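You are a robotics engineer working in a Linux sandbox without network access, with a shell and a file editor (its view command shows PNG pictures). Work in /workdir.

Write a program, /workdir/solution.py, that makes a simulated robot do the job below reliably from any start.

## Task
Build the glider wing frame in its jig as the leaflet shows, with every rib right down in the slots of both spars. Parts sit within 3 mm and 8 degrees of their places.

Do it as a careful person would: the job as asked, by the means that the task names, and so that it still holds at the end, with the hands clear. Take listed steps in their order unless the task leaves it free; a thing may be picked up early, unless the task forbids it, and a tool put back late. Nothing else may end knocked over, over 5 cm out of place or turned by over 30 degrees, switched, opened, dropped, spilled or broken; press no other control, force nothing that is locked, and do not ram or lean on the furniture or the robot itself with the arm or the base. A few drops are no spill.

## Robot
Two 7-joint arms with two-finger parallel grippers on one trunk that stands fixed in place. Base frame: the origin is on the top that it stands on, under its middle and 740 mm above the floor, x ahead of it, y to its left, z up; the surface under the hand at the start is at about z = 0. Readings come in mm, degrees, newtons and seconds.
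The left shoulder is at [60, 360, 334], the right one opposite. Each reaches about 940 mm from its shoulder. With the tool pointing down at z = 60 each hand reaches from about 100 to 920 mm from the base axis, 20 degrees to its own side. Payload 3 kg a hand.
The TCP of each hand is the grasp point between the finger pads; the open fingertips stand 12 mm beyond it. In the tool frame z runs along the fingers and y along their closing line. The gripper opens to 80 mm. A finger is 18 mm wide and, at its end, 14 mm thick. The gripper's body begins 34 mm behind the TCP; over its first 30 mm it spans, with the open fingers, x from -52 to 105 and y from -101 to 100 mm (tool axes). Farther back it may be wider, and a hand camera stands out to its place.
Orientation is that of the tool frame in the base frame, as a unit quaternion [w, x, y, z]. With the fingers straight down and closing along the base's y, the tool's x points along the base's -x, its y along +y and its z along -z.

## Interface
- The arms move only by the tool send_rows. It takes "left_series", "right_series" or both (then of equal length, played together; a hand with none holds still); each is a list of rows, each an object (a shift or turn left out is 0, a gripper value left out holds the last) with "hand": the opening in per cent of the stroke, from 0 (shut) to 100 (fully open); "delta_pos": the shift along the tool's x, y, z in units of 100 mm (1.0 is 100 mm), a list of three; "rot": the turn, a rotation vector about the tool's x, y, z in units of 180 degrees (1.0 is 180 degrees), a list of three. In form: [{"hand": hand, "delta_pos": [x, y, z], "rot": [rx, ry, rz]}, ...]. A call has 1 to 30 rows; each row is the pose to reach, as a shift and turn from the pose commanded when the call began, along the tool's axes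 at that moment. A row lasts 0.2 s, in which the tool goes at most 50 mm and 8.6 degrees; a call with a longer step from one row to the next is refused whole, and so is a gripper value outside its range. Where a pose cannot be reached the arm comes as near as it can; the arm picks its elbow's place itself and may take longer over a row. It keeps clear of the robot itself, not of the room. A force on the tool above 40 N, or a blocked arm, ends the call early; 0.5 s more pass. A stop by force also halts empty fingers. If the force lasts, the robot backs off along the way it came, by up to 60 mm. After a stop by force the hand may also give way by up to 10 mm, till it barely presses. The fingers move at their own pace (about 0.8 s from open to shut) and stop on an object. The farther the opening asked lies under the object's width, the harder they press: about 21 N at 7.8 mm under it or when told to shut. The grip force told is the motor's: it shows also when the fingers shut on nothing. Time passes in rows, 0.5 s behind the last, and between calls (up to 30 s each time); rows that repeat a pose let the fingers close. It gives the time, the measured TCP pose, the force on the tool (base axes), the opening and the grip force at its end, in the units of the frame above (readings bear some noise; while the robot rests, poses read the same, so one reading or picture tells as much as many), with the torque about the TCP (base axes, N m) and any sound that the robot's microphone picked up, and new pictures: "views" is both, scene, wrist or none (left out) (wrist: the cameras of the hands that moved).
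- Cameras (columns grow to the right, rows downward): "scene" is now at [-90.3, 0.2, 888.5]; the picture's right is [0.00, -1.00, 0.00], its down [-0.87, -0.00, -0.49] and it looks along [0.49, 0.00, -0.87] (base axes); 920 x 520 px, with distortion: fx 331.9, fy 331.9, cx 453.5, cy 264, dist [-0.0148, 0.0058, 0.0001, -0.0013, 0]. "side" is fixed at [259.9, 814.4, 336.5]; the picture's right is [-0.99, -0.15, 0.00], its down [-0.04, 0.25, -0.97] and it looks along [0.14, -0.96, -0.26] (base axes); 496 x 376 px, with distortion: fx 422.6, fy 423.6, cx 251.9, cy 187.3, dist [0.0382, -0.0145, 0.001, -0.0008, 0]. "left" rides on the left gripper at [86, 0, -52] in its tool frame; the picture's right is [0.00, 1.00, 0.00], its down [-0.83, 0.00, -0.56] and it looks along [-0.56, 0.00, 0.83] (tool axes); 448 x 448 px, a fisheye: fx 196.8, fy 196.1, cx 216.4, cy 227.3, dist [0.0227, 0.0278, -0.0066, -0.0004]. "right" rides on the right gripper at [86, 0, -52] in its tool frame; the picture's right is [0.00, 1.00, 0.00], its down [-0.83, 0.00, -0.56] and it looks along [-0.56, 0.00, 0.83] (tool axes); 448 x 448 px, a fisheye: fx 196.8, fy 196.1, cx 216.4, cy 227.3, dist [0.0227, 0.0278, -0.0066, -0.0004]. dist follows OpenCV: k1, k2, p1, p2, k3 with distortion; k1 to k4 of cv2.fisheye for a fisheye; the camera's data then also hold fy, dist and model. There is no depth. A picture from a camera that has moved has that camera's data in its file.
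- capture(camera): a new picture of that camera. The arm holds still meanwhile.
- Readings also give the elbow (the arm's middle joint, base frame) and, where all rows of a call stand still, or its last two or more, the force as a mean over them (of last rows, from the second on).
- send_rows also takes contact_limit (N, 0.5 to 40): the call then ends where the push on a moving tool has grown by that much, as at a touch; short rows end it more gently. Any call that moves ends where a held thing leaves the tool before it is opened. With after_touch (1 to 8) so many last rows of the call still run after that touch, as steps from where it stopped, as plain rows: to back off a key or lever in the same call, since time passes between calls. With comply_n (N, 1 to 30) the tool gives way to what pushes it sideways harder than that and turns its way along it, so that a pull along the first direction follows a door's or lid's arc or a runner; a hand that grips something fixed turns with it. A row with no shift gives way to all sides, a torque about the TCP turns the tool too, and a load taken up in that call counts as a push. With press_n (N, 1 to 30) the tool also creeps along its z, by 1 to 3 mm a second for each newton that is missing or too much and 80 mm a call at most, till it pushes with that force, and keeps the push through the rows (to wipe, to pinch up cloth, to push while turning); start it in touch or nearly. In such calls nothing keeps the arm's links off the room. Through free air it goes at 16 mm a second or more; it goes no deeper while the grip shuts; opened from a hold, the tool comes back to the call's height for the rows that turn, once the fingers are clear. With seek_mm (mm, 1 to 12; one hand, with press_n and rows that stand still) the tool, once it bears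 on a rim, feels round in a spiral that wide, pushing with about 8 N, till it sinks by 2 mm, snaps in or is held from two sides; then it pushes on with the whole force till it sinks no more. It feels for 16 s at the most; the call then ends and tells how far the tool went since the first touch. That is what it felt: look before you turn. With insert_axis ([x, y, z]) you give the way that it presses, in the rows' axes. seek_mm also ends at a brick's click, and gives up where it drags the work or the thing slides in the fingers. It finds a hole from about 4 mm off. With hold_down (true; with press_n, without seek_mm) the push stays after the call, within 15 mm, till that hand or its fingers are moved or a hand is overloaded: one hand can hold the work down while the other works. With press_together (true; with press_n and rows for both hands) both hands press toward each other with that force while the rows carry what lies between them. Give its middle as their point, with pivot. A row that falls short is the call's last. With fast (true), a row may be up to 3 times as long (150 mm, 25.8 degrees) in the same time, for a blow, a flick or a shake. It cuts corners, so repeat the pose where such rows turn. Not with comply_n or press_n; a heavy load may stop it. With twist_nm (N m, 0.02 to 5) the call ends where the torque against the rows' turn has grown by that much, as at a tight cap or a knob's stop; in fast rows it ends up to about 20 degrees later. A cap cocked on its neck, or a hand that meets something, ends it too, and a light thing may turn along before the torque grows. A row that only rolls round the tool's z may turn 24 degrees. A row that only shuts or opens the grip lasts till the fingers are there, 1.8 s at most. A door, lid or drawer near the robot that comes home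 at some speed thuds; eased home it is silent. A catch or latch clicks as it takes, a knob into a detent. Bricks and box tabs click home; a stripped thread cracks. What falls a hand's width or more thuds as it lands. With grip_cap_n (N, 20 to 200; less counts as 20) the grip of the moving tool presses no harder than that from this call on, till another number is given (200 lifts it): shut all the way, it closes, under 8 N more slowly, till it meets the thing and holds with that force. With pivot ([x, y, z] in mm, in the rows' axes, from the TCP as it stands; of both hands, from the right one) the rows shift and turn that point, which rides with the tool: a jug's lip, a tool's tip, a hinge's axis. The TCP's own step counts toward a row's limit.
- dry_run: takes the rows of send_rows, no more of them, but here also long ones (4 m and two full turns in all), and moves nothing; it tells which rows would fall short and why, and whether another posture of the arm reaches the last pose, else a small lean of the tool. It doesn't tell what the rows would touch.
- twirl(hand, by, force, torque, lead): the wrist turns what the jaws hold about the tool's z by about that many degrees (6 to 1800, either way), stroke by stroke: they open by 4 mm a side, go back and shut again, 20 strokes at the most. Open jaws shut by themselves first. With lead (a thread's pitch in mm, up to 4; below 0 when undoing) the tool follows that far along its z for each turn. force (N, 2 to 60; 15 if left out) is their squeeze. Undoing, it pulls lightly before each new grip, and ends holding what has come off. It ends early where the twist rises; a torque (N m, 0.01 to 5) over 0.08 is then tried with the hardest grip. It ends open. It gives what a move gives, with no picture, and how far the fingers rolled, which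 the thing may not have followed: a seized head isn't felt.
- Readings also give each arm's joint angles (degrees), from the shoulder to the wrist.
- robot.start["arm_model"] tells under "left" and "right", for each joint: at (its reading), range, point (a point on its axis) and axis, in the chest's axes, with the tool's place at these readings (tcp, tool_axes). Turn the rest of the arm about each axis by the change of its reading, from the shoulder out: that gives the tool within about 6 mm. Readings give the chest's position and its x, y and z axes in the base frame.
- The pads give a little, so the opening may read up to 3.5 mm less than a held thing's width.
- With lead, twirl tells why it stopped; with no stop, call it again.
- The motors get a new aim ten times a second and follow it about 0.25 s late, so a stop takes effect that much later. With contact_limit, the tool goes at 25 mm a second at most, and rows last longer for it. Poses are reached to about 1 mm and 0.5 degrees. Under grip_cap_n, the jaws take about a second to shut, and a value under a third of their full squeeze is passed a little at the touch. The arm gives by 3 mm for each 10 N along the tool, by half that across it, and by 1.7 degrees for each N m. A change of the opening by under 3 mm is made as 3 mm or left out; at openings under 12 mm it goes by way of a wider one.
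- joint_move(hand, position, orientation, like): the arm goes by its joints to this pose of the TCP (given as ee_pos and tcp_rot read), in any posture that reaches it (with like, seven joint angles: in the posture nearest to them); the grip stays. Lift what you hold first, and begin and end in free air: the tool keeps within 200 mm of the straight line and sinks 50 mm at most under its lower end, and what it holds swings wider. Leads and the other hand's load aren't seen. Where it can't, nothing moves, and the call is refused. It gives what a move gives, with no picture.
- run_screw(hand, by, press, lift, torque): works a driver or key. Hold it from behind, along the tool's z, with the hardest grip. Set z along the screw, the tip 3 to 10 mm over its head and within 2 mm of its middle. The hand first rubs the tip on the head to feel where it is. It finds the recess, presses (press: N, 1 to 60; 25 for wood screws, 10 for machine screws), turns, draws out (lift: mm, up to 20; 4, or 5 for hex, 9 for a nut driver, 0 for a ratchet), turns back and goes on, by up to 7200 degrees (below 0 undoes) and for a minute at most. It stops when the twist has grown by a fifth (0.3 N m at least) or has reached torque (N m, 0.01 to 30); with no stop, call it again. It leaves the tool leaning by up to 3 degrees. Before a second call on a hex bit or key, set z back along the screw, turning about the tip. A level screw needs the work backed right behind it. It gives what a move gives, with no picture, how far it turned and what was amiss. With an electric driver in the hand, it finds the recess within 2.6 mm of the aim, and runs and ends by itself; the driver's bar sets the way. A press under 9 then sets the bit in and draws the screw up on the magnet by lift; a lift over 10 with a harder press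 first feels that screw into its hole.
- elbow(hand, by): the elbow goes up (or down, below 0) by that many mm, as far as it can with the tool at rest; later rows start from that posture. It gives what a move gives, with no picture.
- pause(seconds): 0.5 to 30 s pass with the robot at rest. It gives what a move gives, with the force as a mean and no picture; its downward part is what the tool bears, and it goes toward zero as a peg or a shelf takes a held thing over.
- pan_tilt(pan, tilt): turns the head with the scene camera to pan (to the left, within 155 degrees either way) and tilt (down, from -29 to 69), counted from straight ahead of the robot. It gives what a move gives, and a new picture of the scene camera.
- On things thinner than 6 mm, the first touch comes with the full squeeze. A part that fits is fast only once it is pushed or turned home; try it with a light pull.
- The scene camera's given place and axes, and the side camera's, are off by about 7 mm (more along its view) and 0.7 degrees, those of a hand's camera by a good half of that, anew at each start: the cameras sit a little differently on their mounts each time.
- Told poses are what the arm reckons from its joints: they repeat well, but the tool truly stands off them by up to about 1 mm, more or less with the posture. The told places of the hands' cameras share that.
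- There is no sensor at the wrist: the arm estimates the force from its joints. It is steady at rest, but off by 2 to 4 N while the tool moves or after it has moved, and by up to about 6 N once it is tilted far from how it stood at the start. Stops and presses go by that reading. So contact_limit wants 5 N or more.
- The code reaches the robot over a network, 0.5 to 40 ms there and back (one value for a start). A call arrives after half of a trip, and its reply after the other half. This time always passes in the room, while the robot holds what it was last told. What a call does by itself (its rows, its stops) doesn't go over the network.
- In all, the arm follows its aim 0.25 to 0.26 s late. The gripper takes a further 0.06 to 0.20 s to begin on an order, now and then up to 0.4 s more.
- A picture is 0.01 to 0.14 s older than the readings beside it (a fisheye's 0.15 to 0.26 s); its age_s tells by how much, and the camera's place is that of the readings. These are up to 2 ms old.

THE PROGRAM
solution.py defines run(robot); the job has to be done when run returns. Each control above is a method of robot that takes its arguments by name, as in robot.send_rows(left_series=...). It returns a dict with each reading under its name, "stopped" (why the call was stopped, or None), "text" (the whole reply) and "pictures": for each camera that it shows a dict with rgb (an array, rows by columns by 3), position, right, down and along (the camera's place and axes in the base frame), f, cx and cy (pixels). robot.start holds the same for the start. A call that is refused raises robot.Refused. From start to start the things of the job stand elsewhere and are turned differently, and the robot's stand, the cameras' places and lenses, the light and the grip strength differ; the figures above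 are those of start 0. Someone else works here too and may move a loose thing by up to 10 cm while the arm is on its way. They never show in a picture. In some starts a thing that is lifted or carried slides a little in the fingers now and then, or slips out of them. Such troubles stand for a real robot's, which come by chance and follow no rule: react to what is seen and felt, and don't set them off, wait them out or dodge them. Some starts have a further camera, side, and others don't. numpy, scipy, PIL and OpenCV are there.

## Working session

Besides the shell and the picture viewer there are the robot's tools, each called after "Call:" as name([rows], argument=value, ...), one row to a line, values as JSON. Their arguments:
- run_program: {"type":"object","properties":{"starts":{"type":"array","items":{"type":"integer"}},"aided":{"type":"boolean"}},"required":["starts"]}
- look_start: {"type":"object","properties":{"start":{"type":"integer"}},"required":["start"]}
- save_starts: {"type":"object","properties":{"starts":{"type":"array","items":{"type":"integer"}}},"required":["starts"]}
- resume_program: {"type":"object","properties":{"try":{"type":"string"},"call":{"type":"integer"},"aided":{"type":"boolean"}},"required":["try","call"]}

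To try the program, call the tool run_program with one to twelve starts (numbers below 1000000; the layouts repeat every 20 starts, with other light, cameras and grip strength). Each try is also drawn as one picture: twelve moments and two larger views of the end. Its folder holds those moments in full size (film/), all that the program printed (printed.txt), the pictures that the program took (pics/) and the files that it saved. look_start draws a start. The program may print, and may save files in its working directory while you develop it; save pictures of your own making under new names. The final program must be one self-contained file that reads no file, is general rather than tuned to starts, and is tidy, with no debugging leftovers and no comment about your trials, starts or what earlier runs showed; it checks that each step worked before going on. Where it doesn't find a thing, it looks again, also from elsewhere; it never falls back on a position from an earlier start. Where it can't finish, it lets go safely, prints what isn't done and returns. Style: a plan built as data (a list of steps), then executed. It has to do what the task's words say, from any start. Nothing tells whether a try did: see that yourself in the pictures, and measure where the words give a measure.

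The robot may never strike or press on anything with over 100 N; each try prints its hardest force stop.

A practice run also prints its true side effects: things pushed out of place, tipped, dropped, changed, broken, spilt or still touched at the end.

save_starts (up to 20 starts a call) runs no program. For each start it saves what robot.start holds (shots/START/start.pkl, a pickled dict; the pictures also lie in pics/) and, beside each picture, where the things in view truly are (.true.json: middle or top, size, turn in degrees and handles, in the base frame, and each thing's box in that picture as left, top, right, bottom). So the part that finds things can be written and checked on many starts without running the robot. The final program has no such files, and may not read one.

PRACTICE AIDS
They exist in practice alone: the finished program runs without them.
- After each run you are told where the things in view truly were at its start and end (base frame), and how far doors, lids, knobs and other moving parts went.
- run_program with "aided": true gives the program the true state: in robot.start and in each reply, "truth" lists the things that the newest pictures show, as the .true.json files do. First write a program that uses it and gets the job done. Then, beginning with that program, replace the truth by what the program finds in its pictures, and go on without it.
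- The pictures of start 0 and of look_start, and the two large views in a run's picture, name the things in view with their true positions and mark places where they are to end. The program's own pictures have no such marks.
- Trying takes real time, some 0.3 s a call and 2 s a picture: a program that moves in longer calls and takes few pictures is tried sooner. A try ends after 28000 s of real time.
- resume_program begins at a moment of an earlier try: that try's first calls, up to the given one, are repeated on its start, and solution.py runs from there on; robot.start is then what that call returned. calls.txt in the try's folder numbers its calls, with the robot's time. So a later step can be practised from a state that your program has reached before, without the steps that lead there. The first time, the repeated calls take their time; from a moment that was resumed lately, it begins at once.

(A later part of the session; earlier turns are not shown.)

```bash
cd /workdir && sed -n 860,1260p solution.py
```

```text
            swing = abs(self.joints[0])
            count = int(np.clip(min((45 - self.elbow_out) / max(6, 0.4 * swing), (80 - swing) / 6), 3, 12))
            self.move(*poses[:count], pace=pace, opening=opening)
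            poses = poses[count:]

    def unwind(self, lean):
        """Turns the upper arm, with the tool at rest, so that the elbow leans this far to the left when the arm reaches out."""
        swing, lift, roll = self.joints[:3]
        wanted = lean * self.sign
        if abs(roll - wanted) > 10:
            x, y, z, w = Rotation.from_matrix(self.aim.R).as_quat().tolist()
            self.read(self.robot.joint_move(hand=self.side, position=(self.aim.p - self.bias).tolist(), orientation=[w, x, y, z],
                                            like=[swing + roll - wanted, lift, wanted] + self.joints[3:]))

    def grip(self, opening):
        self.send([self.aim] * 4, opening)

    def let_go(self, opening, away):
        self.kind = None
        self.grip(opening)
        self.move(self.aim.shifted(2 * unit(away)), self.aim.shifted(away), pace=15)

    def look(self):
        view = View(self.send([self.aim] * 2, views='wrist')['pictures'][self.side])
        view.pose, view.covers = self.pose * self.mount, [(hand_cover(self.gap), self.pose)]
        return view

    def press(self, home, goal, force):
        """Sinks straight toward home, till goal mm above it or till it pushes with the force.

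        Under a push the arm gives outward from its shoulder, so the aim leans against that.
        Takes the push off again and returns the height reached.
        """
        rows, ease = (2, 0.5) if self.kind else (4, 2.0)
        free, drift, outward = self.push, np.zeros(3), unit((home.p - self.shoulder) * (1, 1, 0))
        asked = height = self.pose.p[2] - home.p[2]
        while height > goal + 0.7 and asked > goal - 12 and self.push - free < force:
            asked -= np.clip(min(height - goal, 0.3 * (force + 2 - self.push + free)), 1.2, 3)
            drift = (drift - 0.5 * (self.pose.p - home.p) * (1, 1, 0)).clip(-1, 1)
            step = self.aim.to(home.shifted(drift - 0.12 * max(self.push - free, 0) * outward + asked * Z))
            stopped = self.send([self.aim.nudged(step * (n + 1) / rows) for n in range(rows)])['stopped']
            height = min(height, self.pose.p[2] - home.p[2])
            if stopped:
                break
        self.send(between(self.aim, Pose(self.pose.p + ease * Z, self.aim.R), 3, 8))
        return height


# ---------------------------------------------------------------- finding, taking and fitting parts

HEAD_TURNS = [(0, 0), (18, -4), (-18, -4), (0, -12)]
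LOOSE_SEARCH = [(0, 0), (0, 1.5), (0, -1.5), (-1.5, 0), (1.5, 0), (0, 3), (0, -3)]
RIB_STARTED = 6.8   # no higher than this over its seat, a rib is in the main spar's slot
RIB_ASTRIDE = 10.5  # no higher than this, it has the spar in its notch
MEETING = np.array([380, 0, 145])   # where the hands pass a part from one to the other
SPARE_PLACES = [Pose((x, side * y, z), turn(Z, yaw))
                for x, y, z in ((95, 223, -BOARD_HEIGHT), (345, 300, -BOARD_HEIGHT), (345, 260, -BOARD_HEIGHT), (345, 340, -BOARD_HEIGHT),
                                (290, 300, -BOARD_HEIGHT), (110, 2, 0), (-40, 2, 0))
                for side in (1, -1) for yaw in (0, 180, 90, -90, 45, -45)]
DRAGS = np.array([way * np.array(shift) for shift in ((0, 25, 0), (60, 0, 0), (100, 0, 0), (0, 60, 0), (140, 0, 0)) for way in (1, -1)])


@dataclass
class Grasp:
    """How to take a part: the tool's pose, the part's pose in the tool, and the fingers' gap when open and when shut, give or take play."""
    tool: Pose
    held: Pose
    opening: float
    width: float
    play: float = 1.5

    @property
    def up(self):
        return unit(Z - self.tool.R[2, 1] * self.tool.R[:, 1])

    @property
    def ready(self):
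        return self.tool.shifted(45 * self.up)


class Bench:
    """What is known of the bench, and the skills for working at it."""

    def __init__(self, robot):
        self.robot = robot
        self.arms = self.left, self.right = Arm(robot, 'left'), Arm(robot, 'right')
        self.head_error = Pose()
        self.jig = self.leaflet = None
        self.loose = {kind: [] for kind in KINDS}
        self.seated = []
        self.astray = False     # whether the part in work, the first loose one of its kind, may lie anyhow
        self.tried = []         # poses of the tool in which it did not get that part
        self.origin = Pose()    # where that part was last lifted
        self.last_arm = self.left

    # -- what stands where

    def fitted(self):
        """The parts already in their seats, as bodies."""
        return [(kind.shape, self.jig * seat) for kind, seat in self.seated]

    def fixed(self):
        return [(JIG_SHAPE, self.jig), (LEAFLET_SHAPE, self.leaflet)] + self.fitted()

    def lookalikes(self):
        """What has the colours of loose parts but is none."""
        return [(JIG_RIM, self.jig), (LEAFLET_SHAPE, self.leaflet)] + self.fitted()

    def is_seated(self, seat):
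        return any(seat is other for _, other in self.seated)

    def missing(self, kind):
        return kind.count - sum(other is kind for other, _ in self.seated)

    def mislay(self, kind, pose):
        """Notes that the part in work has come to lie somewhere about this pose."""
        self.loose[kind].insert(0, kind.upright(pose))
        self.astray = True

    def bodies(self, without=None):
        """All that can hide a part or be knocked, but for the loose part with the pose without."""
        loose = [(kind.shape, pose) for kind, poses in self.loose.items() for pose in poses[:self.missing(kind)] if pose is not without]
        return self.fixed() + [(RAILS, self.jig)] + loose

    def room(self, arm, tool, points, bodies):
        """How far these points of the tool stay from everything, up to 20 mm; less where the pose strains the arm."""
        wrist, points = clearance(arm.wrist(tool), [(LEAFLET_SHAPE, self.leaflet)]) - WRIST_RADIUS, tool(points)
        hands = np.linalg.norm((tool.p - self.parking(self.other(arm)).p)[:2]) - HANDS_APART
        return min(clearance(points, bodies + [(KEEP_OUT, self.jig)]), points[:, 2].min(), wrist, hands, 20 - 10 * arm.strain(tool))

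    # -- moving about

    def arms_for(self, kind, pose):
        """Both arms, first the one that is better placed for the part."""
        return self.arms[::-1] if self.jig.inv()(pose(kind.middle))[1] < -150 else self.arms

    def other(self, arm):
        return self.left if arm is self.right else self.right

    def alone(self, arm):
        """The arm, once the other one is out of its way."""
        self.park(self.other(arm))
        return arm

    def travel(self, arm, goal, opening=None):
        """Takes the hand to the goal by the first of several ways that keeps clear, else by the clearest."""
        def ways():
            yield [goal]
            for height in (120, 300) if arm.kind else (120,):
                first, last = (pose.shifted(max(0, height - pose.p[2]) * Z) for pose in (start, goal))
                yield [first, last, goal]
                enter, leave = (pose.shifted((175 - self.jig.inv()(pose.p)[0]) * self.jig.R @ X) for pose in (first, last))
                halfway = Pose((enter.p + leave.p) / 2, attitude())
                halfway.R = attitude(arm.sign * ((arm.twist(start) + arm.twist(goal)) / 2 - arm.twist(halfway)))
                yield [first, enter, halfway, leave, last, goal]

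        start, bodies = arm.aim, self.bodies()
        points = np.r_[HAND_POINTS, finger_points(max(arm.gap, opening or 0))[::5]]
        if arm.kind:
            points = np.r_[points, arm.held(arm.kind.shape.points[::3])]
        enough = min(self.room(arm, pose, points, bodies) for pose in (start, goal)) - 1
        best = (-np.inf, None)
        for way in ways():
            room = min(self.room(arm, pose, points, bodies) for pose in path(start, way, 25, 15))
            best = max(best, (room, way), key=lambda option: option[0])
            if room >= enough:
                break
        arm.cruise(best[1], 32 if arm.kind else 48, opening)

    def parking(self, arm):
        return self.jig * Pose((265, 340 * arm.sign, 250), attitude())

    def park(self, *arms):
        for arm in arms:
            if arm.aim.off(self.parking(arm))[0] > 10:
                self.travel(arm, self.parking(arm))
            arm.unwind(20)

    def draw_back(self):
        """Takes both hands from where they began, first toward the robot and then to the sides."""
        for arm in self.arms:
            arm.move(arm.aim.shifted((min(0, 500 - arm.aim.p[0]), 0, 20)), self.parking(arm), opening=22)

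    # -- the head's camera

    def head_views(self, first=0):
        """Pictures from the head, each time turned another way."""
        middle = self.jig((150, 0, 0)) if self.jig else 400 * X
        for pan, tilt in HEAD_TURNS[first:] + HEAD_TURNS[:first]:
            reply = self.robot.pan_tilt(pan=float(np.degrees(np.arctan2(middle[1], middle[0] + 90)) + pan), tilt=62 + tilt)
            view = View(reply['pictures']['scene'])
            view.pose = view.pose * self.head_error
            yield view

    def spot_jig(self):
        """A view from the head that shows the jig, and the jig's pose in it."""
        for view in self.head_views():
            for _, rough in sweep([view], GREEN, JIG_PATTERN, [], (450, 0), 400, 3, np.arange(-90, 90, 1.5), (BOARD_HEIGHT,))[:2]:
                pose, share = fit_lines(JIG_LINES, rough, [view], [], (5, 5, 0, 0, 0, 2), np.zeros(6), (3, 2))
                if share > 0.45:
                    return view, pose
        raise Trouble('the jig is not to be seen')

    def find_jig(self):
        self.jig = self.spot_jig()[1]

    def find_leaflet(self):
        for view in self.head_views():
            for score, pose in sweep([view], INK, LEAFLET_PATTERN, [(JIG_SHAPE, self.jig)], (550, 0), 300, 2, range(-45, 46))[:1]:
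                if score > 0.45:
                    self.leaflet = pose
                    return
        raise Trouble('the leaflet is not to be seen')

    def calibrate_head(self):
        """Corrects the head's camera till it sees the jig where the hands' cameras do."""
        view, seen = self.spot_jig()
        told, view.pose = view.pose, self.jig * seen.inv() * view.pose
        fit_lines(JIG_LINES, self.jig, [view], [], np.zeros(6), (7, 7, 10, 0.5, 0.5, 0.5), (2, 2))
        self.head_error = self.head_error * told.inv() * view.pose

    def take_stock(self, attempt=0):
        """Lists for each kind the places where such a part is seen, the likeliest first.

        Later attempts look with the head turned another way, and with the hands' cameras.
        """
        views = [next(self.head_views(attempt % len(HEAD_TURNS)))]
        if attempt > 1:
            views += [self.left.look(), self.right.look()]
        masks, middle = self.lookalikes() if attempt else self.fixed(), self.jig((170, 0, 0))
        for kind in filter(self.missing, KINDS):
            yaws, lifts = np.arange(-90, 90 if kind.reversible else 270, 1.5), (0 if kind is SADDLE else 8,)
            peaks = [peak for view in views for peak in sweep([view], kind.paint, kind.pattern, masks, middle, 430, 3, yaws, lifts)]
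            self.loose[kind] = []
            for score, pose in sorted(peaks, key=lambda peak: -peak[0]):
                taken = [(kind.shape, other) for other in self.loose[kind]] + [(KEEP_OUT, self.jig)]
                on_bench = abs(self.jig.inv()(pose(kind.shape.points))[:, 0] - 180).max() < 380
                if score > 0.3 and on_bench and clearance(pose([kind.middle]), taken) > 10:
                    self.loose[kind].append(pose if abs(pose.yaw) <= 90 else kind.turned(pose, 180))

    # -- the hands' cameras

    def calibrate(self, side):
        """Shows the jig's lines to a hand's camera from several sides: this fixes both the camera and the jig."""
        arm = getattr(self, side)
        for height in (90, 125):
            views = []
            for yaw, pitch in ((-55, 25), (0, 14), (90, 28), (90, -15)):
                R = attitude(-arm.sign * yaw, pitch)
                self.travel(arm, self.jig * Pose((45, 0, height) + turn(Z, -arm.sign * yaw) @ (pitch + 20, 0, 0), R))
                views.append(arm.look())
            yaws = self.jig.yaw + np.arange(-4, 4.1, 0.5)
            for _, rough in sweep(views, GREEN, JIG_PATTERN, [], self.jig.p, 50, 1.5, yaws, (BOARD_HEIGHT,))[:1]:
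                pose, share = fit_lines(JIG_LINES, rough, views, [], (10, 10, 2, 0, 0, 2), (4, 4, 4, 0.5, 0.5, 0.5), (12, 6, 3, 2))
                if share > 0.6:
                    arm.mount = arm.pose.inv() * views[-1].pose
                    if arm is self.left:
                        self.jig = Pose((*pose.p[:2], BOARD_HEIGHT), pose.R)
                    arm.correct(self.jig.p - pose.p)
                    self.park(arm)
                    return
        raise Trouble(f"the {side} hand's camera does not make out the jig's lines")

    def viewpoint(self, arm, kind, pose, views=()):
        """A pose of the tool from which its camera sees the whole part, from above and from one side: another side than in the views."""
        points, bodies, cover = np.r_[HAND_POINTS, finger_points(arm.gap)[::5]], self.bodies(), hand_cover(arm.gap)
        part, options = pose(kind.shape.points[::7]), []
        for yaw, pitch, bearing, height in itertools.product(range(0, 360, 45), (0, 14), range(0, 360, 45), (140, 175)):
            R = attitude(pose.yaw + yaw, pitch)
            tool = Pose(pose(kind.middle + 75 * turn(Z, bearing) @ Y) + height * Z - R @ arm.mount.p, R)
            camera = tool * arm.mount
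            seen = (unit(part - camera.p) @ camera.R[:, 2] > 0.55) & ~hidden(part, camera.p, [(cover, tool)])
            cost = 30 * (1 - seen.mean()) + 0.03 * (height - 140) + 4 * min(bearing % 180, -bearing % 180) / 45
            cost += sum(8 * (1 - ramp(abs((camera.p - view.pose.p) @ pose.R @ Y), 0, 100)) for view in views)
            cost += 0.01 * abs(arm.twist(tool)) + 0.005 * np.linalg.norm(tool.p - self.jig((100, 0, 0)))
            options.append((self.room(arm, tool, points, bodies) - cost, tool))
        merit, tool = max(options, key=lambda option: option[0])
        if merit < 0:
            raise Trouble(f'there is no room to look at the {kind.name}')
        return tool

    def match(self, kind, pose, views, others):
        """Fits an upright part that stands within a few mm of the pose. Returns its pose and how well it fits."""
        yaw = 600 / kind.length
        for spans, blur in (((8, 5, 7, 0, 0, yaw), 1.5), ((3, 1.5, 2.5, 0, 0, yaw / 3), 1), ((12, 0, 0, 0, 0, 0), 1)):
            pose = align(kind.painted, kind.paint, pose, views, others + [(kind.shape, pose)], spans, blur)
        return refine(kind.shape, pose, views, others, (2, 2, 2, 0.5, 0.2, 2))

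    def look_at(self, kind, pose, views=()):
        """A view of the upright part in this pose, from another side than the views."""
        arm = self.alone(self.arms_for(kind, pose)[0])
        self.travel(arm, self.viewpoint(arm, kind, pose, views), kind.openings[0])
        return arm.look()

    def recognise(self, kind, near, others):
        """The pose of a part that stands upright within a hand's width or so of the pose near, or None."""
        for _ in range(3):
            view, yaws = self.look_at(kind, near), np.arange(0, 180 if kind.reversible else 360, 1.0)
            peaks = [peak for lift in (0, 8) for _, peak in
                     sweep([view], kind.paint, kind.pattern, self.lookalikes(), near(kind.middle), 170, 2, yaws, (lift,))[:2]]
            turns = (0, 90) if kind is SADDLE else (0,) if kind.reversible else (0, 180)
            fits = [self.match(kind, kind.turned(start, yaw), [view], others) for start in [near] + peaks for yaw in turns]
            pose, share = max((fit for fit in fits if fit[0].p[2] < BOARD_HEIGHT + 4), key=lambda fit: fit[1], default=(near, 0))
            if share < 0.5:
                return None
            if kind.apart(pose, near) < 40:
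                return pose
            near = pose

    def locate(self, kind, near, others):
        """The pose of a part that lies anyhow within two hands' widths of the pose near, or None."""
        alike = [body for body in others if body[0] is kind.shape]
        masks = [(JIG_RIM, self.jig), (LEAFLET_SHAPE, self.leaflet)] + alike
        best, views = (near, 0), []
        for again in range(4):
            aim = kind.upright(best[0])
            for _ in range(2):
                views.append(self.look_at(kind, aim, views))
            fits = [(pose, score) for pose, score in make_out(kind, views, [best[0], self.origin], masks, others)
                    if all(kind.apart(pose, other) > 6 for _, other in alike)]
            pose, score = fits[0] if fits else (near, 0)
            if again and score > 0.45 and kind.apart(pose, best[0]) < 40:
                return kind.squared(pose)
            best = max(best, (pose, score), key=lambda fit: fit[1])
            views = views if kind.apart(best[0], aim) < 50 and len(views) < 4 else []

    def confirm(self, kind, view, pose, others):
        """Corrects the part's place across and its turn in a view along it. Returns its pose and how well it fits."""
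        pose = align(kind.painted, kind.paint, pose, [view], others + [(kind.shape, pose)], (0, 2, 0, 0, 0, 150 / kind.length))
        return refine(kind.shape, pose, [view], others, (0.2, 2, 0.1, 0.5, 0.1, 2))

    def jig_in(self, view, parts, others):
        """The jig's pose as the view shows it by these seated parts. That takes the arm's own error out of a measurement."""
        if len(parts) < 2:
            return self.jig
        return refine(joined([(kind.shape, seat) for kind, seat in parts]), self.jig, [view], others, (1, 1, 0.3, 0, 0, 0.2))[0]

    # -- taking a part

    def untried(self, tool):
        return not any(np.linalg.norm(tool.p - other.p) < 20 and abs(tool.R[:, 1] @ other.R[:, 1]) > 0.9 for other in self.tried)

    def plan_grasp(self, arm, kind, pose, others, seat, least=0.25):
        """The grasp of an upright part with enough room, both here and at the seat, that leans least; None if there is none."""
        if (np.abs(pose.R[2] - Z) > (0.2, 0.09, 1)).any():
            return None
        options = []
        for way, (rank, (pitch, roll, yaw)) in itertools.product(kind.twins(pose), enumerate(kind.leans)):
            held, slope = Pose(kind.grip, attitude(0, pitch)).inv(), np.degrees(np.arcsin(-way.R[2, 0]))
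            rise = kind.width / 2 * abs(np.sin(np.radians(roll)))
            tipped = Pose(way.p + rise * Z, turn(Z, way.yaw + yaw) @ turn(Y, slope) @ turn(X, roll))
            tool = tipped * held.inv()
            hand = min(self.room(arm, at, HAND_POINTS, others) for at in (tool, tool.shifted(45 * tipped.R @ Z)))
            if seat:
                hand = min(hand, self.room(arm, self.seat_for(arm, kind, seat, held) * held.inv(), HAND_POINTS, self.fixed()))
            for opening, aside in itertools.product(kind.openings, (0, 1, -1)):
                grasp = Grasp(tool * Pose(aside * Y), held, opening, kind.width)
                tips = grasp.tool(finger_points(opening))
                fingers = min(clearance(tips, others + [(kind.shape, pose)]), tips[:, 2].min())
                options.append((min(hand / 10, fingers / 2.5, 1) - 0.005 * rank - 0.05 * abs(aside) - 1e-4 * abs(arm.twist(tool)), grasp))
        merit, grasp = max(options, key=lambda option: option[0])
        return grasp if merit > least and self.untried(grasp.tool) else None

    def seat_for(self, arm, kind, seat, held):
        """The part's pose in its seat, the way round that suits the arm."""
        return min(kind.twins(self.jig * seat), key=lambda pose: abs(arm.twist(pose * held.inv())))

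    def pick(self, kind, seat):
        """Takes a loose part of the kind, ready to go into the seat, and returns the arm that holds it.

        Of two ribs it takes the one across the jig from the seat. A place where the hand finds nothing is struck off.
        """
        self.park(*self.arms)
        places = self.loose[kind]
        for _ in range(8):
            if not places:
                break
            if not self.astray:
                first = min(places[:self.missing(kind)], key=lambda place: self.jig.inv()(place.p)[1] * seat.p[1])
                places.sort(key=lambda place: place is not first)
            others = self.bodies(without=places[0])
            places[0] = pose = not self.astray and self.recognise(kind, places[0], others) or self.locate(kind, places[0], others)
            was_astray, self.astray = self.astray, bool(pose)
            if not pose:
                del places[0]
                if was_astray:
                    break
                continue
            arm, grasp = next(((arm, grasp) for arm in self.arms_for(kind, pose)
                               if (grasp := self.plan_grasp(arm, kind, pose, others, seat))), (None, None))
            if not grasp:
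                self.bring_up(kind, pose, others, seat)
                continue
            self.travel(self.alone(arm), grasp.ready, grasp.opening)
            pose, share = self.confirm(kind, arm.look(), pose, others)
            if share > 0.35 or was_astray:
                self.take(arm, kind, share > 0.35 and self.plan_grasp(arm, kind, pose, others, seat) or grasp)
                return arm
        raise Trouble(f'no {kind.name} is to be found')

    def clasp(self, arm, kind, grasp):
```

```bash
cd /workdir && sed -n 1260,1650p solution.py
```

```text
    def clasp(self, arm, kind, grasp):
        """Lowers the open fingers round the part and closes them. Where a tip catches at a narrow gap, it tries a little to either side."""
        self.travel(arm, grasp.ready, grasp.opening)
        for aside in (0, 1, -1, 2, -2):
            tool = grasp.tool * Pose(aside * Y)
            near = tool.shifted(15 * grasp.up)
            arm.send(between(arm.aim, near, 10, 8) + between(near, tool, 5, 8), contact_limit=12)
            short = arm.pose.off(tool)[0]
            if not 3 < short < 10:
                break
        if short > 3:
            raise Trouble(f'the fingers meet something at the {kind.name}')
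        arm.grip(0)
        if not -3 < arm.gap - grasp.width < grasp.play:
            arm.grip(grasp.opening)
            raise Trouble(f'the fingers have missed the {kind.name}')
        slip = grasp.held.to(arm.pose.inv() * grasp.tool * grasp.held)
        arm.kind, arm.held = kind, grasp.held.nudged(slip * (1, 0, 1, 0, 1, 0))

    def take(self, arm, kind, grasp):
        """Grips the first loose part of the kind and lifts it."""
        self.tried.append(grasp.tool)
        self.clasp(arm, kind, grasp)
        self.origin, self.astray, self.tried = self.loose[kind].pop(0), False, []
        arm.move(arm.aim.shifted(15 * grasp.up), pace=5)
        arm.move(grasp.ready, pace=15)

    # -- standing a part up again

    def makeshift_grasps(self, kind, pose):
        """Ways to take a part as it lies, each with what it costs. From each of them the hands can work round to the part's top."""
        for side, pitch, station in itertools.product(kind.sides, (0, 15, -15, -25, -30, 45), kind.stations):
            axes = pose.R @ side
            if axes[2, 2] < 0.5:
                continue
            tips, width = kind.hold(side @ attitude(0, pitch), station)
            if kind.needs_turning(tips.inv()) and not kind.next_hold(tips.inv()):
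                continue
            roll = np.degrees(np.arctan2(axes[2, 1], axes[2, 2]))
            skews = {(round(-share * roll / 5) * 5, 0) for share in (0, 0.5, 1)}
            skews |= {(0, yaw) for yaw in (15, -15, 28, -28) if not kind.slender}
            for (roll, yaw), depth in itertools.product(skews, (11, 6)):
                sink = width / 2 * abs(np.sin(np.radians(roll)))
                deeper = Pose((depth + sink - 12) * Z)
                tool = Pose(pose(tips.p), axes @ turn(X, roll) @ turn(Z, yaw) @ attitude(0, pitch)) * deeper
                from_top, tilt = np.degrees(np.arccos(np.clip((-tips.R[2, 2], -tool.R[2, 2]), -1, 1)))
                cost = 3 * min(from_top, 90) + 2 * tilt + abs(station) + 3 * abs(roll + yaw) - 15 * depth
                if sink < 6 and abs(roll) <= 35 and self.untried(tool):
                    yield cost / 1000, Grasp(tool, (tips * deeper).inv(), 0, width, 3 + abs(yaw) / 2)

    def improvise(self, kind, pose, others):
        """The arm and the makeshift grasp that do best for room and cost; None if none has room."""
        best, close = (-np.inf, None), [body for body in others if clearance(pose(kind.shape.points[::5]), [body]) < 60]
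        for cost, grasp in sorted(self.makeshift_grasps(kind, pose), key=lambda option: option[0]):
            if 1 - cost < best[0]:
                break
            rooms = {}
            for opening in np.minimum(grasp.width + np.array((10, 7, 16, 24)), 80):
                tips = grasp.tool.shifted(4 * grasp.up)(finger_points(opening))
                rooms[opening] = min(clearance(tips, close + [(kind.shape, pose)]), tips[:, 2].min(), 3)
            grasp.opening = max(rooms, key=rooms.get)
            for arm in self.arms if rooms[grasp.opening] > 1.5 else ():
                hand = min(self.room(arm, at, HAND_POINTS, others) for at in (grasp.tool, grasp.ready))
                merit = min(hand / 12, rooms[grasp.opening] / 3) - cost - 5e-4 * abs(arm.twist(grasp.tool) + 40)
                if hand > 5 and merit > best[0]:
                    best = (merit, (arm, grasp))
        return best[1]

    def bring_up(self, kind, pose, others, seat):
        """Does something toward having the part stand upright with room around it."""
        choice = len(self.tried) % 4 < 3 and self.improvise(kind, pose, others)
        if not choice:
            return self.drag(kind, pose, others)
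        arm, grasp = choice
        self.take(self.alone(arm), kind, grasp)
        while kind.needs_turning(arm.held):
            arm = self.hand_over(arm)
        self.put_aside(arm, seat)

    def hand_over(self, giver):
        """Passes the held part to the other hand, which takes it a quarter turn nearer its top. Returns that hand's arm."""
        kind, taker = giver.kind, self.other(giver)
        tips, width = kind.next_hold(giver.held)
        first, second = giver.held.inv(), tips * Pose(-Z)
        along, up = np.sign(first.R[0, 0]) * X, -unit(unit(first.R[:, 2] * (0, 1, 1)) + second.R[:, 2])
        R = turn(Z, 90 * giver.sign) @ np.array([along, np.cross(up, along), up])
        self.travel(giver, Pose(MEETING - R @ (first.p + second.p) / 2, R) * first)
        self.clasp(taker, kind, Grasp(giver.pose * giver.held * second, second.inv(), width + 24, width, 3))
        giver.let_go(giver.gap + 20, -60 * giver.aim.R @ Z)
        return self.alone(taker)

    def touch_down(self, arm, tool, opening=None):
        """Brings the hand down gently till it bears on something, about in this pose. Returns how far above the pose that is."""
        self.travel(arm, tool.shifted(35 * Z), opening)
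        arm.send(between(arm.aim, tool.shifted(14 * Z), 6, 8), contact_limit=12)
        return arm.press(tool, -5, 8)

    def put_aside(self, arm, seat=None):
        """Sets the held part down, as upright as the hand allows, in a free place from which it can be taken to the seat."""
        def resting(pitch):
            part = Pose(R=attitude(0, pitch)) * arm.held
            return part.shifted(-part(kind.middle) * (1, 1, 0) - part(kind.shape.points)[:, 2].min() * Z)

        def free(place):
            points = place(kind.shape.points[::3])
            return (clearance(points + Z, others) > 0 and clearance(points, [body for body in others if body[0] is not JIG_SHAPE]) > 12
                    and self.room(arm, place * arm.held.inv(), HAND_POINTS, others) > 5)

        def handy(place):
            upright = kind.upright(place, place(kind.shape.points)[:, 2].min())
            grasps = (self.plan_grasp(taker, kind, upright, others, seat, 0.7) for taker in self.arms)
            return kind.apart(place, self.origin) > 20 and any(grasps)

        kind, others = arm.kind, self.bodies()
        rests = [part for part in map(resting, range(-30, 46)) if (part * arm.held.inv())(HAND_POINTS)[:, 2].min() > 6]
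        rest = min(rests, key=lambda part: part(kind.middle)[2] - 40 * part.R[2, 2], default=resting(0))
        places = list(filter(free, (self.jig * spare * rest for spare in SPARE_PLACES)))
        if not places:
            raise Trouble(f'there is no room to set the {kind.name} down')
        place = next(filter(handy, places), places[0])
        self.touch_down(arm, place * arm.held.inv())
        self.mislay(kind, place)
        arm.let_go(min(arm.gap + 16, 80), 45 * Z)

    def drag(self, kind, pose, others):
        """Slides a part that cannot be gripped, under the closed fingertips, to where it can."""
        frame, points = kind.upright(pose), pose(kind.shape.points)
        middle = points[np.abs(kind.shape.points[:, 0] - kind.middle[0]) < 20]
        top = middle[middle[:, 2] > middle[:, 2].max() - 2].mean(0)
        for shift in DRAGS @ frame.R.T:
            options = []
            for arm, yaw, pitch, aside in itertools.product(self.arms, range(0, 360, 90), (0, -10, -20, -28, 20), (0, 6, -6)):
                tool = Pose(top + aside * frame.R @ Y, attitude(frame.yaw + yaw, pitch)) * Pose((9 * np.sign(pitch), 0, -12))
                ends = (tool, tool.shifted(shift))
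                fingers = min(clearance(at.shifted(2 * Z)(finger_points(0)), others) for at in ends)
                if fingers > 1.5 and self.untried(ends[1]):
                    hand = min(self.room(arm, at, HAND_POINTS, others) for at in ends)
                    options.append((min(hand, 10) - 0.05 * abs(pitch) - 0.2 * abs(aside) - 0.005 * abs(arm.twist(tool)), arm, tool))
            merit, arm, tool = max(options, key=lambda option: option[0], default=(0, None, None))
            if merit > 2 and clearance(points + shift + 3 * Z, others) > 0 and self.improvise(kind, pose.shifted(shift), others):
                self.tried.append(tool.shifted(shift))
                pressed = tool.shifted((self.touch_down(self.alone(arm), tool, 0) - 1.5) * Z)
                arm.send(path(arm.aim, [pressed, pressed.shifted(shift)], 5, 8), contact_limit=20)
                self.loose[kind][0] = pose.shifted((arm.pose.p - tool.p) * (1, 1, 0))
                return arm.move(arm.aim.shifted(5 * Z), arm.aim.shifted(45 * Z), pace=15)
        self.tried = []
        raise Trouble(f'there is no room to take the {kind.name}')

    # -- fitting a part

    def level(self, arm, beside):
        """Rests the held rib on top of both spars, beside its slots. That undoes a swing in the fingers and tells its height there."""
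        rest = self.jig * beside * Pose((9, 0, 19.4), turn(Y, 5.5))
        home = rest * arm.held.inv()
        arm.held = home.shifted(self.touch_down(arm, home) * Z).inv() * rest
        arm.move(arm.aim.shifted(20 * Z), pace=10)

    def line_up(self, arm, seat, height, slack):
        """Holds the part this high over its seat and measures both in one picture. slack: how far it may have moved in the fingers.

        Returns the pose in which the tool has the part in its seat.
        """
        kind = arm.kind
        seat = self.jig.inv() * self.seat_for(arm, kind, seat, arm.held)
        over = (self.jig * seat * arm.held.inv()).shifted(height * Z)
        if arm.aim.off(over)[0] > 40:
            self.travel(arm, over.shifted(25 * Z))
        arm.move(over, pace=10, contact_limit=12)
        view, pose = arm.look(), arm.pose * arm.held
        for share, blur, doubt in ((1, 1.5, 0.1), (1 / 3, 1, 0.02)):
            pose = align(kind.shape.lengthwise(), kind.paint, pose, [view], [], np.multiply(slack, share), blur, doubt)
        pose, _ = refine(kind.shape, pose, [view], self.fitted(), np.maximum(np.multiply(slack, 0.12), (0, 0.4, 0.3, 0.5, 0.2, 0.3)))
        arm.held = arm.pose.inv() * pose
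        return self.jig_in(view, self.seated, [(kind.shape, pose)]) * seat * arm.held.inv()

    def try_at(self, arm, home, offset, height, goal, force):
        """Lowers the held part from the height toward goal, at an offset from its seat. Returns the height reached."""
        spot = home.shifted(self.jig.R @ (*offset, 0))
        arm.send(between(arm.aim, spot.shifted(height * Z), 3, 8) + [spot.shifted(height * Z)])
        return arm.press(spot, goal, force)

    def insert(self, arm, seat, clear):
        """Lowers a loosely fitting part from the height clear into its seat. Where it catches, it is lifted and measured anew."""
        for offset in LOOSE_SEARCH:
            home = self.line_up(arm, seat, clear + 8, (9, 0, 8, 0, 12 if arm.kind is SADDLE else 6, 0))
            if self.try_at(arm, home, offset, clear + 2, -5, 11) < clear / 3:
                return
            arm.send(between(arm.aim, arm.aim.shifted((home.p[2] + clear + 15 - arm.aim.p[2]) * Z), 5, 8))
        raise Trouble(f'the {arm.kind.name} does not go into its seat')

    def start_rib(self, arm, seat):
        """Pushes the held rib, nose down, onto the main spar. Its notch grips the spar, so from then on it is not drawn back.

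        Its place along itself is measured beside the station, where the printed line of the same colour is not behind it.
        """
        beside, nose_down = seat.shifted(12 * np.sign(seat.p[1]) * Y), Pose(R=turn(Y, -6))
        for along in (0, -1.5, 1.5):
            self.level(arm, beside)
            self.line_up(arm, beside * nose_down, 28, (12, 0, 0, 0, 0, 0))
            home = self.line_up(arm, seat * nose_down, 28, (1, 0, 0, 0, 0, 0))
            height = self.try_at(arm, home, (along, 0), 22, RIB_STARTED - 1.3, 22)
            if height < 14 and self.find_slot(arm, Pose((arm.pose.p[0], *home.p[1:]), home.R), height) < RIB_ASTRIDE:
                return
            arm.send(between(arm.aim, home.shifted(40 * Z), 5, 8))
        raise Trouble(f'the {arm.kind.name} does not go onto the main spar')

    def find_slot(self, arm, home, height):
        """Works a rib that bears on the rim of its slot along the spar, each way in turn, till it sinks in. Returns its height."""
        def slid():
            return (arm.pose.p - home.p) @ self.jig.R @ Y

        before = np.inf
        for way in (arm.sign, -arm.sign, arm.sign):
            pull = 1.3
            while height > RIB_STARTED and way * slid() < 3.5 and pull < (12 if height < RIB_ASTRIDE else 2):
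                sinking = height < before - 0.7
                pull += 0 if sinking else 1.2
                before, height = height, self.try_at(arm, home, (0, slid() if sinking else way * pull), height, RIB_STARTED - 1.3, 22)
        return height

    def release(self, arm, seat, away):
        """Leaves the held part in its seat."""
        self.seated.append((arm.kind, seat))
        self.last_arm = arm
        arm.let_go(max(13, 1.6 * arm.kind.width), away * Z)

    def lay(self, kind, seat, clear):
        """Fits a spar, the tube or the saddle, which goes home while it is held."""
        if not self.is_seated(seat):
            arm = self.pick(kind, seat)
            self.insert(arm, seat, clear)
            self.release(arm, seat, 50)
        return self.check(self.last_arm, kind, seat)

    def slot_in(self, kind, seat):
        """Fits a rib, which is started while it is held and then pressed home."""
        if not self.is_seated(seat):
            arm = self.pick(kind, seat)
            self.start_rib(arm, seat)
            self.release(arm, seat, 20)
        self.press_home(self.last_arm, kind, seat, 13)

    def press_home(self, arm, kind, seat, proud):
        """Presses a rib, which stands up to proud mm high, into both spars in turn with one fingertip."""
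        outline = kind.shape.points[:, ::2]

        def press(x, above, goal, force):
            under = outline[np.abs(outline[:, 0] - x) < 9]
            tips = self.jig * seat * Pose((x, 5.5, (under[:, 1] + np.tan(np.radians(10)) * (under[:, 0] - x)).max()), attitude(0, 10))
            home = tips.nudged((0, 0, -12, 0, 0, 0))
            over = Pose((*home.p[:2], BOARD_HEIGHT + outline[:, 1].max() + 12 + proud + 8), home.R)
            if arm.aim.off(over)[0] > 100:
                self.travel(arm, over.shifted(20 * Z), 0)
            arm.move(over, pace=25, opening=0)
            arm.move(home.shifted((above + 2) * Z), pace=4)
            height = arm.press(home, goal, force)
            arm.move(over, pace=10)
            return height

        rear = press(REAR_AT, proud, 2.5, 20) if proud > 5 else proud
        main = min(proud, 6)
        for force in (20, 28, 32):
            main = press(-5, main + 1, -3, force)
            rear = press(REAR_AT, rear + 1, -3, force)
            if max(main, rear) < 1.4:
                break
        arm.move(arm.aim.shifted(30 * Z))
        if not -2 < main < RIB_STARTED:
            self.check(arm, kind, seat)
        if not all(-2 < height < 2.2 for height in (main, rear)):
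            raise Trouble(f'the {kind.name} stands {main:.1f} mm high at the main spar and {rear:.1f} mm at the rear one')

    def press_ribs(self, ribs):
        """Feels that each rib is still right down, and presses it again."""
        for kind, seat in ribs:
            if not self.is_seated(seat):
                self.slot_in(kind, seat)
        for kind, seat in sorted(ribs, key=lambda rib: rib[1].p[1]):
            self.press_home(self.alone(self.left), kind, seat, 4)

    def check(self, arm, kind, seat):
        """Looks whether a fitted part is in its seat, and returns how far along itself it is off."""
        self.travel(arm, self.viewpoint(arm, kind, self.jig * seat))
        view, rest = arm.look(), [part for part in self.seated if part[1] is not seat]
        jig = self.jig_in(view, rest, [(kind.shape, self.jig * seat)])
        pose, others = jig * seat, [(other.shape, jig * at) for other, at in rest]
        start = align(kind.painted, kind.paint, pose, [view], others + [(kind.shape, pose)], (25 if kind is TUBE else 5, 0, 0, 0, 0, 0))
        seen, share = refine(kind.shape, start, [view], others, (2, 0.7, 0.5, 1, 0.3, 0.3))
        off = np.abs(pose.to(seen))
        if share < 0.35 or (off > (30 if kind is TUBE else 3, 3, 3, 8, 3, 3)).any():
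            self.seated.remove((kind, seat))
            self.mislay(kind, seen)
            raise Trouble(f'the {kind.name} is not in its seat')
        return pose.to(seen)[0]

    def lay_tube(self, kind, seat, clear):
        """Lays the tube in the notches, and slides it along them till it stands out alike at both ends."""
        off, held = self.lay(kind, seat, clear), Pose(kind.grip, attitude()).inv()
        arm = self.last_arm
        tool = self.seat_for(arm, kind, seat, held) * held.inv()
        for _ in range(3):
            if abs(off) < 1.3:
                break
            self.travel(arm, tool.shifted(45 * Z), 13)
            arm.move(tool, pace=10, contact_limit=12)
            arm.grip(0)
            arm.move(tool.shifted(-off * (self.jig * seat).R @ X), pace=2)
            arm.let_go(13, 50 * Z)
            off = self.check(arm, kind, seat)
        if abs(off) > 2:
            raise Trouble(f'the {kind.name} lies {abs(off):.1f} mm off the middle')

    def hands_clear(self):
        """Lifts the hands off the work, sets down what one of them still holds, and parks them."""
        if not self.leaflet:
            return
        for arm in sorted(self.arms, key=lambda arm: bool(arm.kind)):
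            if arm.aim.p[2] < 90 or arm.aim.off(self.other(arm).aim)[0] < 150:
                arm.move(arm.aim.shifted(2 * Z), arm.aim.shifted(-35 * arm.aim.R @ Z), pace=6)
            if arm.kind:
                self.put_aside(arm)
            self.park(arm)

    def recover(self, attempt):
        """Makes ready for another attempt: hands clear and, unless a part is known to be astray, a fresh look at where the parts are."""
        for arm in self.arms:
            if arm.dropped:
                self.mislay(*arm.dropped)
                arm.dropped = None
        self.hands_clear()
        if self.leaflet and not self.astray:
            self.take_stock(attempt)
# ---------------------------------------------------------------- the job


def along_span(x, z):
    return Pose((x, 0, z), turn(Z, 90))


RIBS = [(kind, Pose(side * station * Y)) for kind, station in zip((ORANGE_RIB, WHITE_RIB, BLUE_RIB), STATIONS) for side in (-1, 1)]

PLAN = [
    ('find the jig', Bench.find_jig, {}),
    ('draw the hands back', Bench.draw_back, {}),
    ('find the leaflet', Bench.find_leaflet, {}),
    ("calibrate the left hand's camera", Bench.calibrate, {'side': 'left'}),
    ("calibrate the right hand's camera", Bench.calibrate, {'side': 'right'}),
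    ("calibrate the head's camera", Bench.calibrate_head, {}),
    ('measure where the leaflet stands', Bench.find_leaflet, {}),
    ('find the parts', Bench.take_stock, {}),
    ('rear spar into the jig', Bench.lay, {'kind': REAR_SPAR, 'seat': along_span(REAR_AT, 0), 'clear': 12}),
    ('main spar into the jig', Bench.lay, {'kind': MAIN_SPAR, 'seat': along_span(0, 0), 'clear': 12}),
    *[(f'{"left" if seat.p[1] > 0 else "right"} {kind.name} into both spars', Bench.slot_in, {'kind': kind, 'seat': seat})
      for kind, seat in RIBS],
    ('every rib right down', Bench.press_ribs, {'ribs': RIBS}),
    ('carbon tube into the notches', Bench.lay_tube, {'kind': TUBE, 'seat': along_span(TUBE_AT, TUBE_SEAT), 'clear': 14}),
    ('servo saddle astride the rear spar', Bench.lay, {'kind': SADDLE, 'seat': along_span(REAR_AT, 0), 'clear': 25}),
    ('hands clear', Bench.hands_clear, {}),
]
ATTEMPTS = 12


def carry_out(bench, name, skill, arguments):
    """Does one step of the plan, if need be in several attempts. Tells whether it is done."""
    for attempt in range(ATTEMPTS):
        try:
            if attempt:
                bench.recover(attempt)
            skill(bench, **arguments)
            return True
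        except (Trouble, ValueError, bench.robot.Refused) as trouble:
            print(f'{name}: {trouble}')
    return False


def run(robot):
    bench = Bench(robot)
    for number, step in enumerate(PLAN):
        if not carry_out(bench, *step):
            undone = PLAN[number:-1] if carry_out(bench, *PLAN[-1]) else PLAN[number:]
            if undone:
                print('Not done:', '; '.join(name for name, _, _ in undone))
                return
    print('The wing frame is built.')
```

Call:
run_program(starts=[61,63,66,69])

```text
start 61: the program ran to its end; ended at 1036 s after 789 calls; force stops 1, the hardest at 40 N; side effects: none; picture: runs/057_start61/film.png
truly, at the start (base frame, mm): main spar middle [521.0, -55.0, 20.0], turned -90.0 degrees; rear spar middle [485.0, -55.0, 17.0], turned -90.0 degrees; wing rib middle [367.0, 290.0, 22.0], turned -90.0 degrees; wing rib middle [375.0, 245.0, 24.0], turned -90.0 degrees; wing rib middle [371.0, 200.0, 23.0], turned -90.0 degrees; wing rib middle [371.0, -310.0, 23.0], turned -90.0 degrees; wing rib middle [367.0, -355.0, 22.0], turned -90.0 degrees; wing rib middle [375.0, -400.0, 24.0], turned -90.0 degrees; carbon tube middle [430.0, -68.0, 4.0], turned -90.0 degrees; servo saddle middle [642.0, -339.0, 20.0], turned 123.0 degrees; leaflet middle [650.0, -47.0, 133.0], turned -91.0 degrees; film carton middle [500.0, -530.0, 30.0], turned 180.0 degrees; balsa carton middle [500.0, 420.0, 30.0], turned 0.0 degrees
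truly, at the end (base frame, mm): main spar middle [255.0, -55.0, 19.0], turned -90.0 degrees; rear spar middle [317.0, -55.0, 16.0], turned -90.0 degrees; wing rib middle [287.0, -205.0, 23.0], turned -90.0 degrees; wing rib middle [295.0, -85.0, 25.0], turned -90.0 degrees; wing rib middle [291.0, -145.0, 24.0], turned -90.0 degrees; wing rib middle [291.0, 35.0, 24.0], turned -90.0 degrees; wing rib middle [287.0, 95.0, 23.0], turned -90.0 degrees; wing rib middle [295.0, -25.0, 25.0], turned -89.0 degrees; carbon tube middle [277.0, -54.0, 32.0], turned -90.0 degrees; servo saddle middle [317.0, -55.0, 29.0], turned 90.0 degrees; balsa carton middle [500.0, 420.0, 30.0], turned 0.0 degrees; film carton middle [500.0, -530.0, 30.0], turned 180.0 degrees; leaflet middle [650.0, -47.0, 133.0], turned -91.0 degrees; clip-in motor middle [525.0, 666.0, 35.0], turned -90.0 degrees
The wing frame is built.

start 63: the program ran to its end; ended at 1334 s after 921 calls; force stops 0; side effects: none; picture: runs/057_start63/film.png
truly, at the start (base frame, mm): main spar middle [521.0, -55.0, 20.0], turned -90.0 degrees; rear spar middle [485.0, -55.0, 17.0], turned -90.0 degrees; wing rib middle [367.0, 290.0, 22.0], turned -90.0 degrees; wing rib middle [375.0, 245.0, 24.0], turned -90.0 degrees; wing rib middle [371.0, 200.0, 23.0], turned -90.0 degrees; wing rib middle [371.0, -310.0, 23.0], turned -90.0 degrees; wing rib middle [367.0, -355.0, 22.0], turned -90.0 degrees; wing rib middle [375.0, -400.0, 24.0], turned -90.0 degrees; carbon tube middle [449.0, -55.0, 14.0], turned -90.0 degrees; servo saddle middle [651.0, -336.0, 20.0], turned 78.0 degrees; leaflet middle [644.0, -28.0, 133.0], turned -92.0 degrees; film carton middle [500.0, -530.0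, 30.0], turned -180.0 degrees; balsa carton middle [500.0, 420.0, 30.0], turned 0.0 degrees
truly, at the end (base frame, mm): main spar middle [255.0, -55.0, 19.0], turned -90.0 degrees; rear spar middle [317.0, -55.0, 16.0], turned -90.0 degrees; wing rib middle [287.0, -205.0, 23.0], turned -90.0 degrees; wing rib middle [295.0, -85.0, 25.0], turned -90.0 degrees; wing rib middle [291.0, -145.0, 24.0], turned -90.0 degrees; wing rib middle [291.0, 35.0, 24.0], turned -90.0 degrees; wing rib middle [287.0, 95.0, 23.0], turned -90.0 degrees; wing rib middle [295.0, -25.0, 25.0], turned -90.0 degrees; carbon tube middle [277.0, -56.0, 32.0], turned -90.0 degrees; servo saddle middle [317.0, -55.0, 29.0], turned 90.0 degrees; balsa carton middle [500.0, 420.0, 30.0], turned 0.0 degrees; film carton middle [500.0, -530.0, 30.0], turned -180.0 degrees; leaflet middle [644.0, -28.0, 133.0], turned -92.0 degrees; clip-in motor middle [524.0, 666.0, 35.0], turned -90.0 degrees
rear spar into the jig: the rear spar has slipped out of the fingers
The wing frame is built.

start 66: the program ran to its end; ended at 1025 s after 743 calls; force stops 0; side effects: none; picture: runs/057_start66/film.png
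truly, at the start (base frame, mm): main spar middle [521.0, -55.0, 20.0], turned -90.0 degrees; rear spar middle [485.0, -55.0, 17.0], turned -90.0 degrees; wing rib middle [367.0, 290.0, 22.0], turned -90.0 degrees; wing rib middle [375.0, 245.0, 24.0], turned -90.0 degrees; wing rib middle [371.0, 200.0, 23.0], turned -90.0 degrees; wing rib middle [371.0, -310.0, 23.0], turned -90.0 degrees; wing rib middle [367.0, -355.0, 22.0], turned -90.0 degrees; wing rib middle [375.0, -400.0, 24.0], turned -90.0 degrees; carbon tube middle [449.0, -55.0, 14.0], turned -90.0 degrees; servo saddle middle [548.0, -368.0, 20.0], turned 46.0 degrees; leaflet middle [652.0, -93.0, 133.0], turned -91.0 degrees; balsa carton middle [500.0, 420.0, 30.0], turned 0.0 degrees; film carton middle [500.0, -530.0, 30.0], turned -180.0 degrees
truly, at the end (base frame, mm): main spar middle [255.0, -55.0, 19.0], turned -90.0 degrees; rear spar middle [317.0, -55.0, 16.0], turned -90.0 degrees; wing rib middle [287.0, -205.0, 23.0], turned -90.0 degrees; wing rib middle [295.0, -85.0, 25.0], turned -90.0 degrees; wing rib middle [291.0, -145.0, 24.0], turned -90.0 degrees; wing rib middle [291.0, 35.0, 24.0], turned -90.0 degrees; wing rib middle [287.0, 95.0, 23.0], turned -90.0 degrees; wing rib middle [295.0, -25.0, 25.0], turned -90.0 degrees; carbon tube middle [277.0, -55.0, 32.0], turned -90.0 degrees; servo saddle middle [316.0, -55.0, 29.0], turned 90.0 degrees; film carton middle [500.0, -530.0, 30.0], turned -180.0 degrees; balsa carton middle [500.0, 420.0, 30.0], turned 0.0 degrees; leaflet middle [652.0, -93.0, 133.0], turned -91.0 degrees; clip-in motor middle [524.0, 666.0, 35.0], turned -90.0 degrees
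carbon tube into the notches: the fingers meet something at the carbon tube
The wing frame is built.

start 69: the program ran to its end; ended at 1099 s after 821 calls; force stops 1, the hardest at 40 N; side effects: none; picture: runs/057_start69/film.png
truly, at the start (base frame, mm): main spar middle [521.0, -55.0, 20.0], turned -90.0 degrees; rear spar middle [485.0, -55.0, 17.0], turned -90.0 degrees; wing rib middle [367.0, 290.0, 22.0], turned -90.0 degrees; wing rib middle [375.0, 245.0, 24.0], turned -90.0 degrees; wing rib middle [371.0, 200.0, 23.0], turned -90.0 degrees; wing rib middle [371.0, -310.0, 23.0], turned -90.0 degrees; wing rib middle [367.0, -355.0, 22.0], turned -90.0 degrees; wing rib middle [375.0, -400.0, 24.0], turned -90.0 degrees; carbon tube middle [449.0, -55.0, 14.0], turned -90.0 degrees; servo saddle middle [610.0, -389.0, 20.0], turned -179.0 degrees; leaflet middle [647.0, -55.0, 133.0], turned -90.0 degrees; balsa carton middle [500.0, 420.0, 30.0], turned 0.0 degrees; film carton middle [500.0, -530.0, 30.0], turned -180.0 degrees
truly, at the end (base frame, mm): main spar middle [255.0, -55.0, 19.0], turned -90.0 degrees; rear spar middle [317.0, -55.0, 16.0], turned -90.0 degrees; wing rib middle [287.0, -205.0, 23.0], turned -90.0 degrees; wing rib middle [295.0, -85.0, 25.0], turned -90.0 degrees; wing rib middle [291.0, -145.0, 24.0], turned -90.0 degrees; wing rib middle [291.0, 35.0, 24.0], turned -90.0 degrees; wing rib middle [287.0, 95.0, 23.0], turned -90.0 degrees; wing rib middle [295.0, -25.0, 25.0], turned -90.0 degrees; carbon tube middle [277.0, -56.0, 32.0], turned -90.0 degrees; servo saddle middle [318.0, -56.0, 29.0], turned -90.0 degrees; balsa carton middle [500.0, 420.0, 30.0], turned 0.0 degrees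; film carton middle [500.0, -530.0, 30.0], turned -180.0 degrees; leaflet middle [647.0, -55.0, 133.0], turned -90.0 degrees; clip-in motor middle [524.0, 666.0, 35.0], turned -90.0 degrees
The wing frame is built.
```

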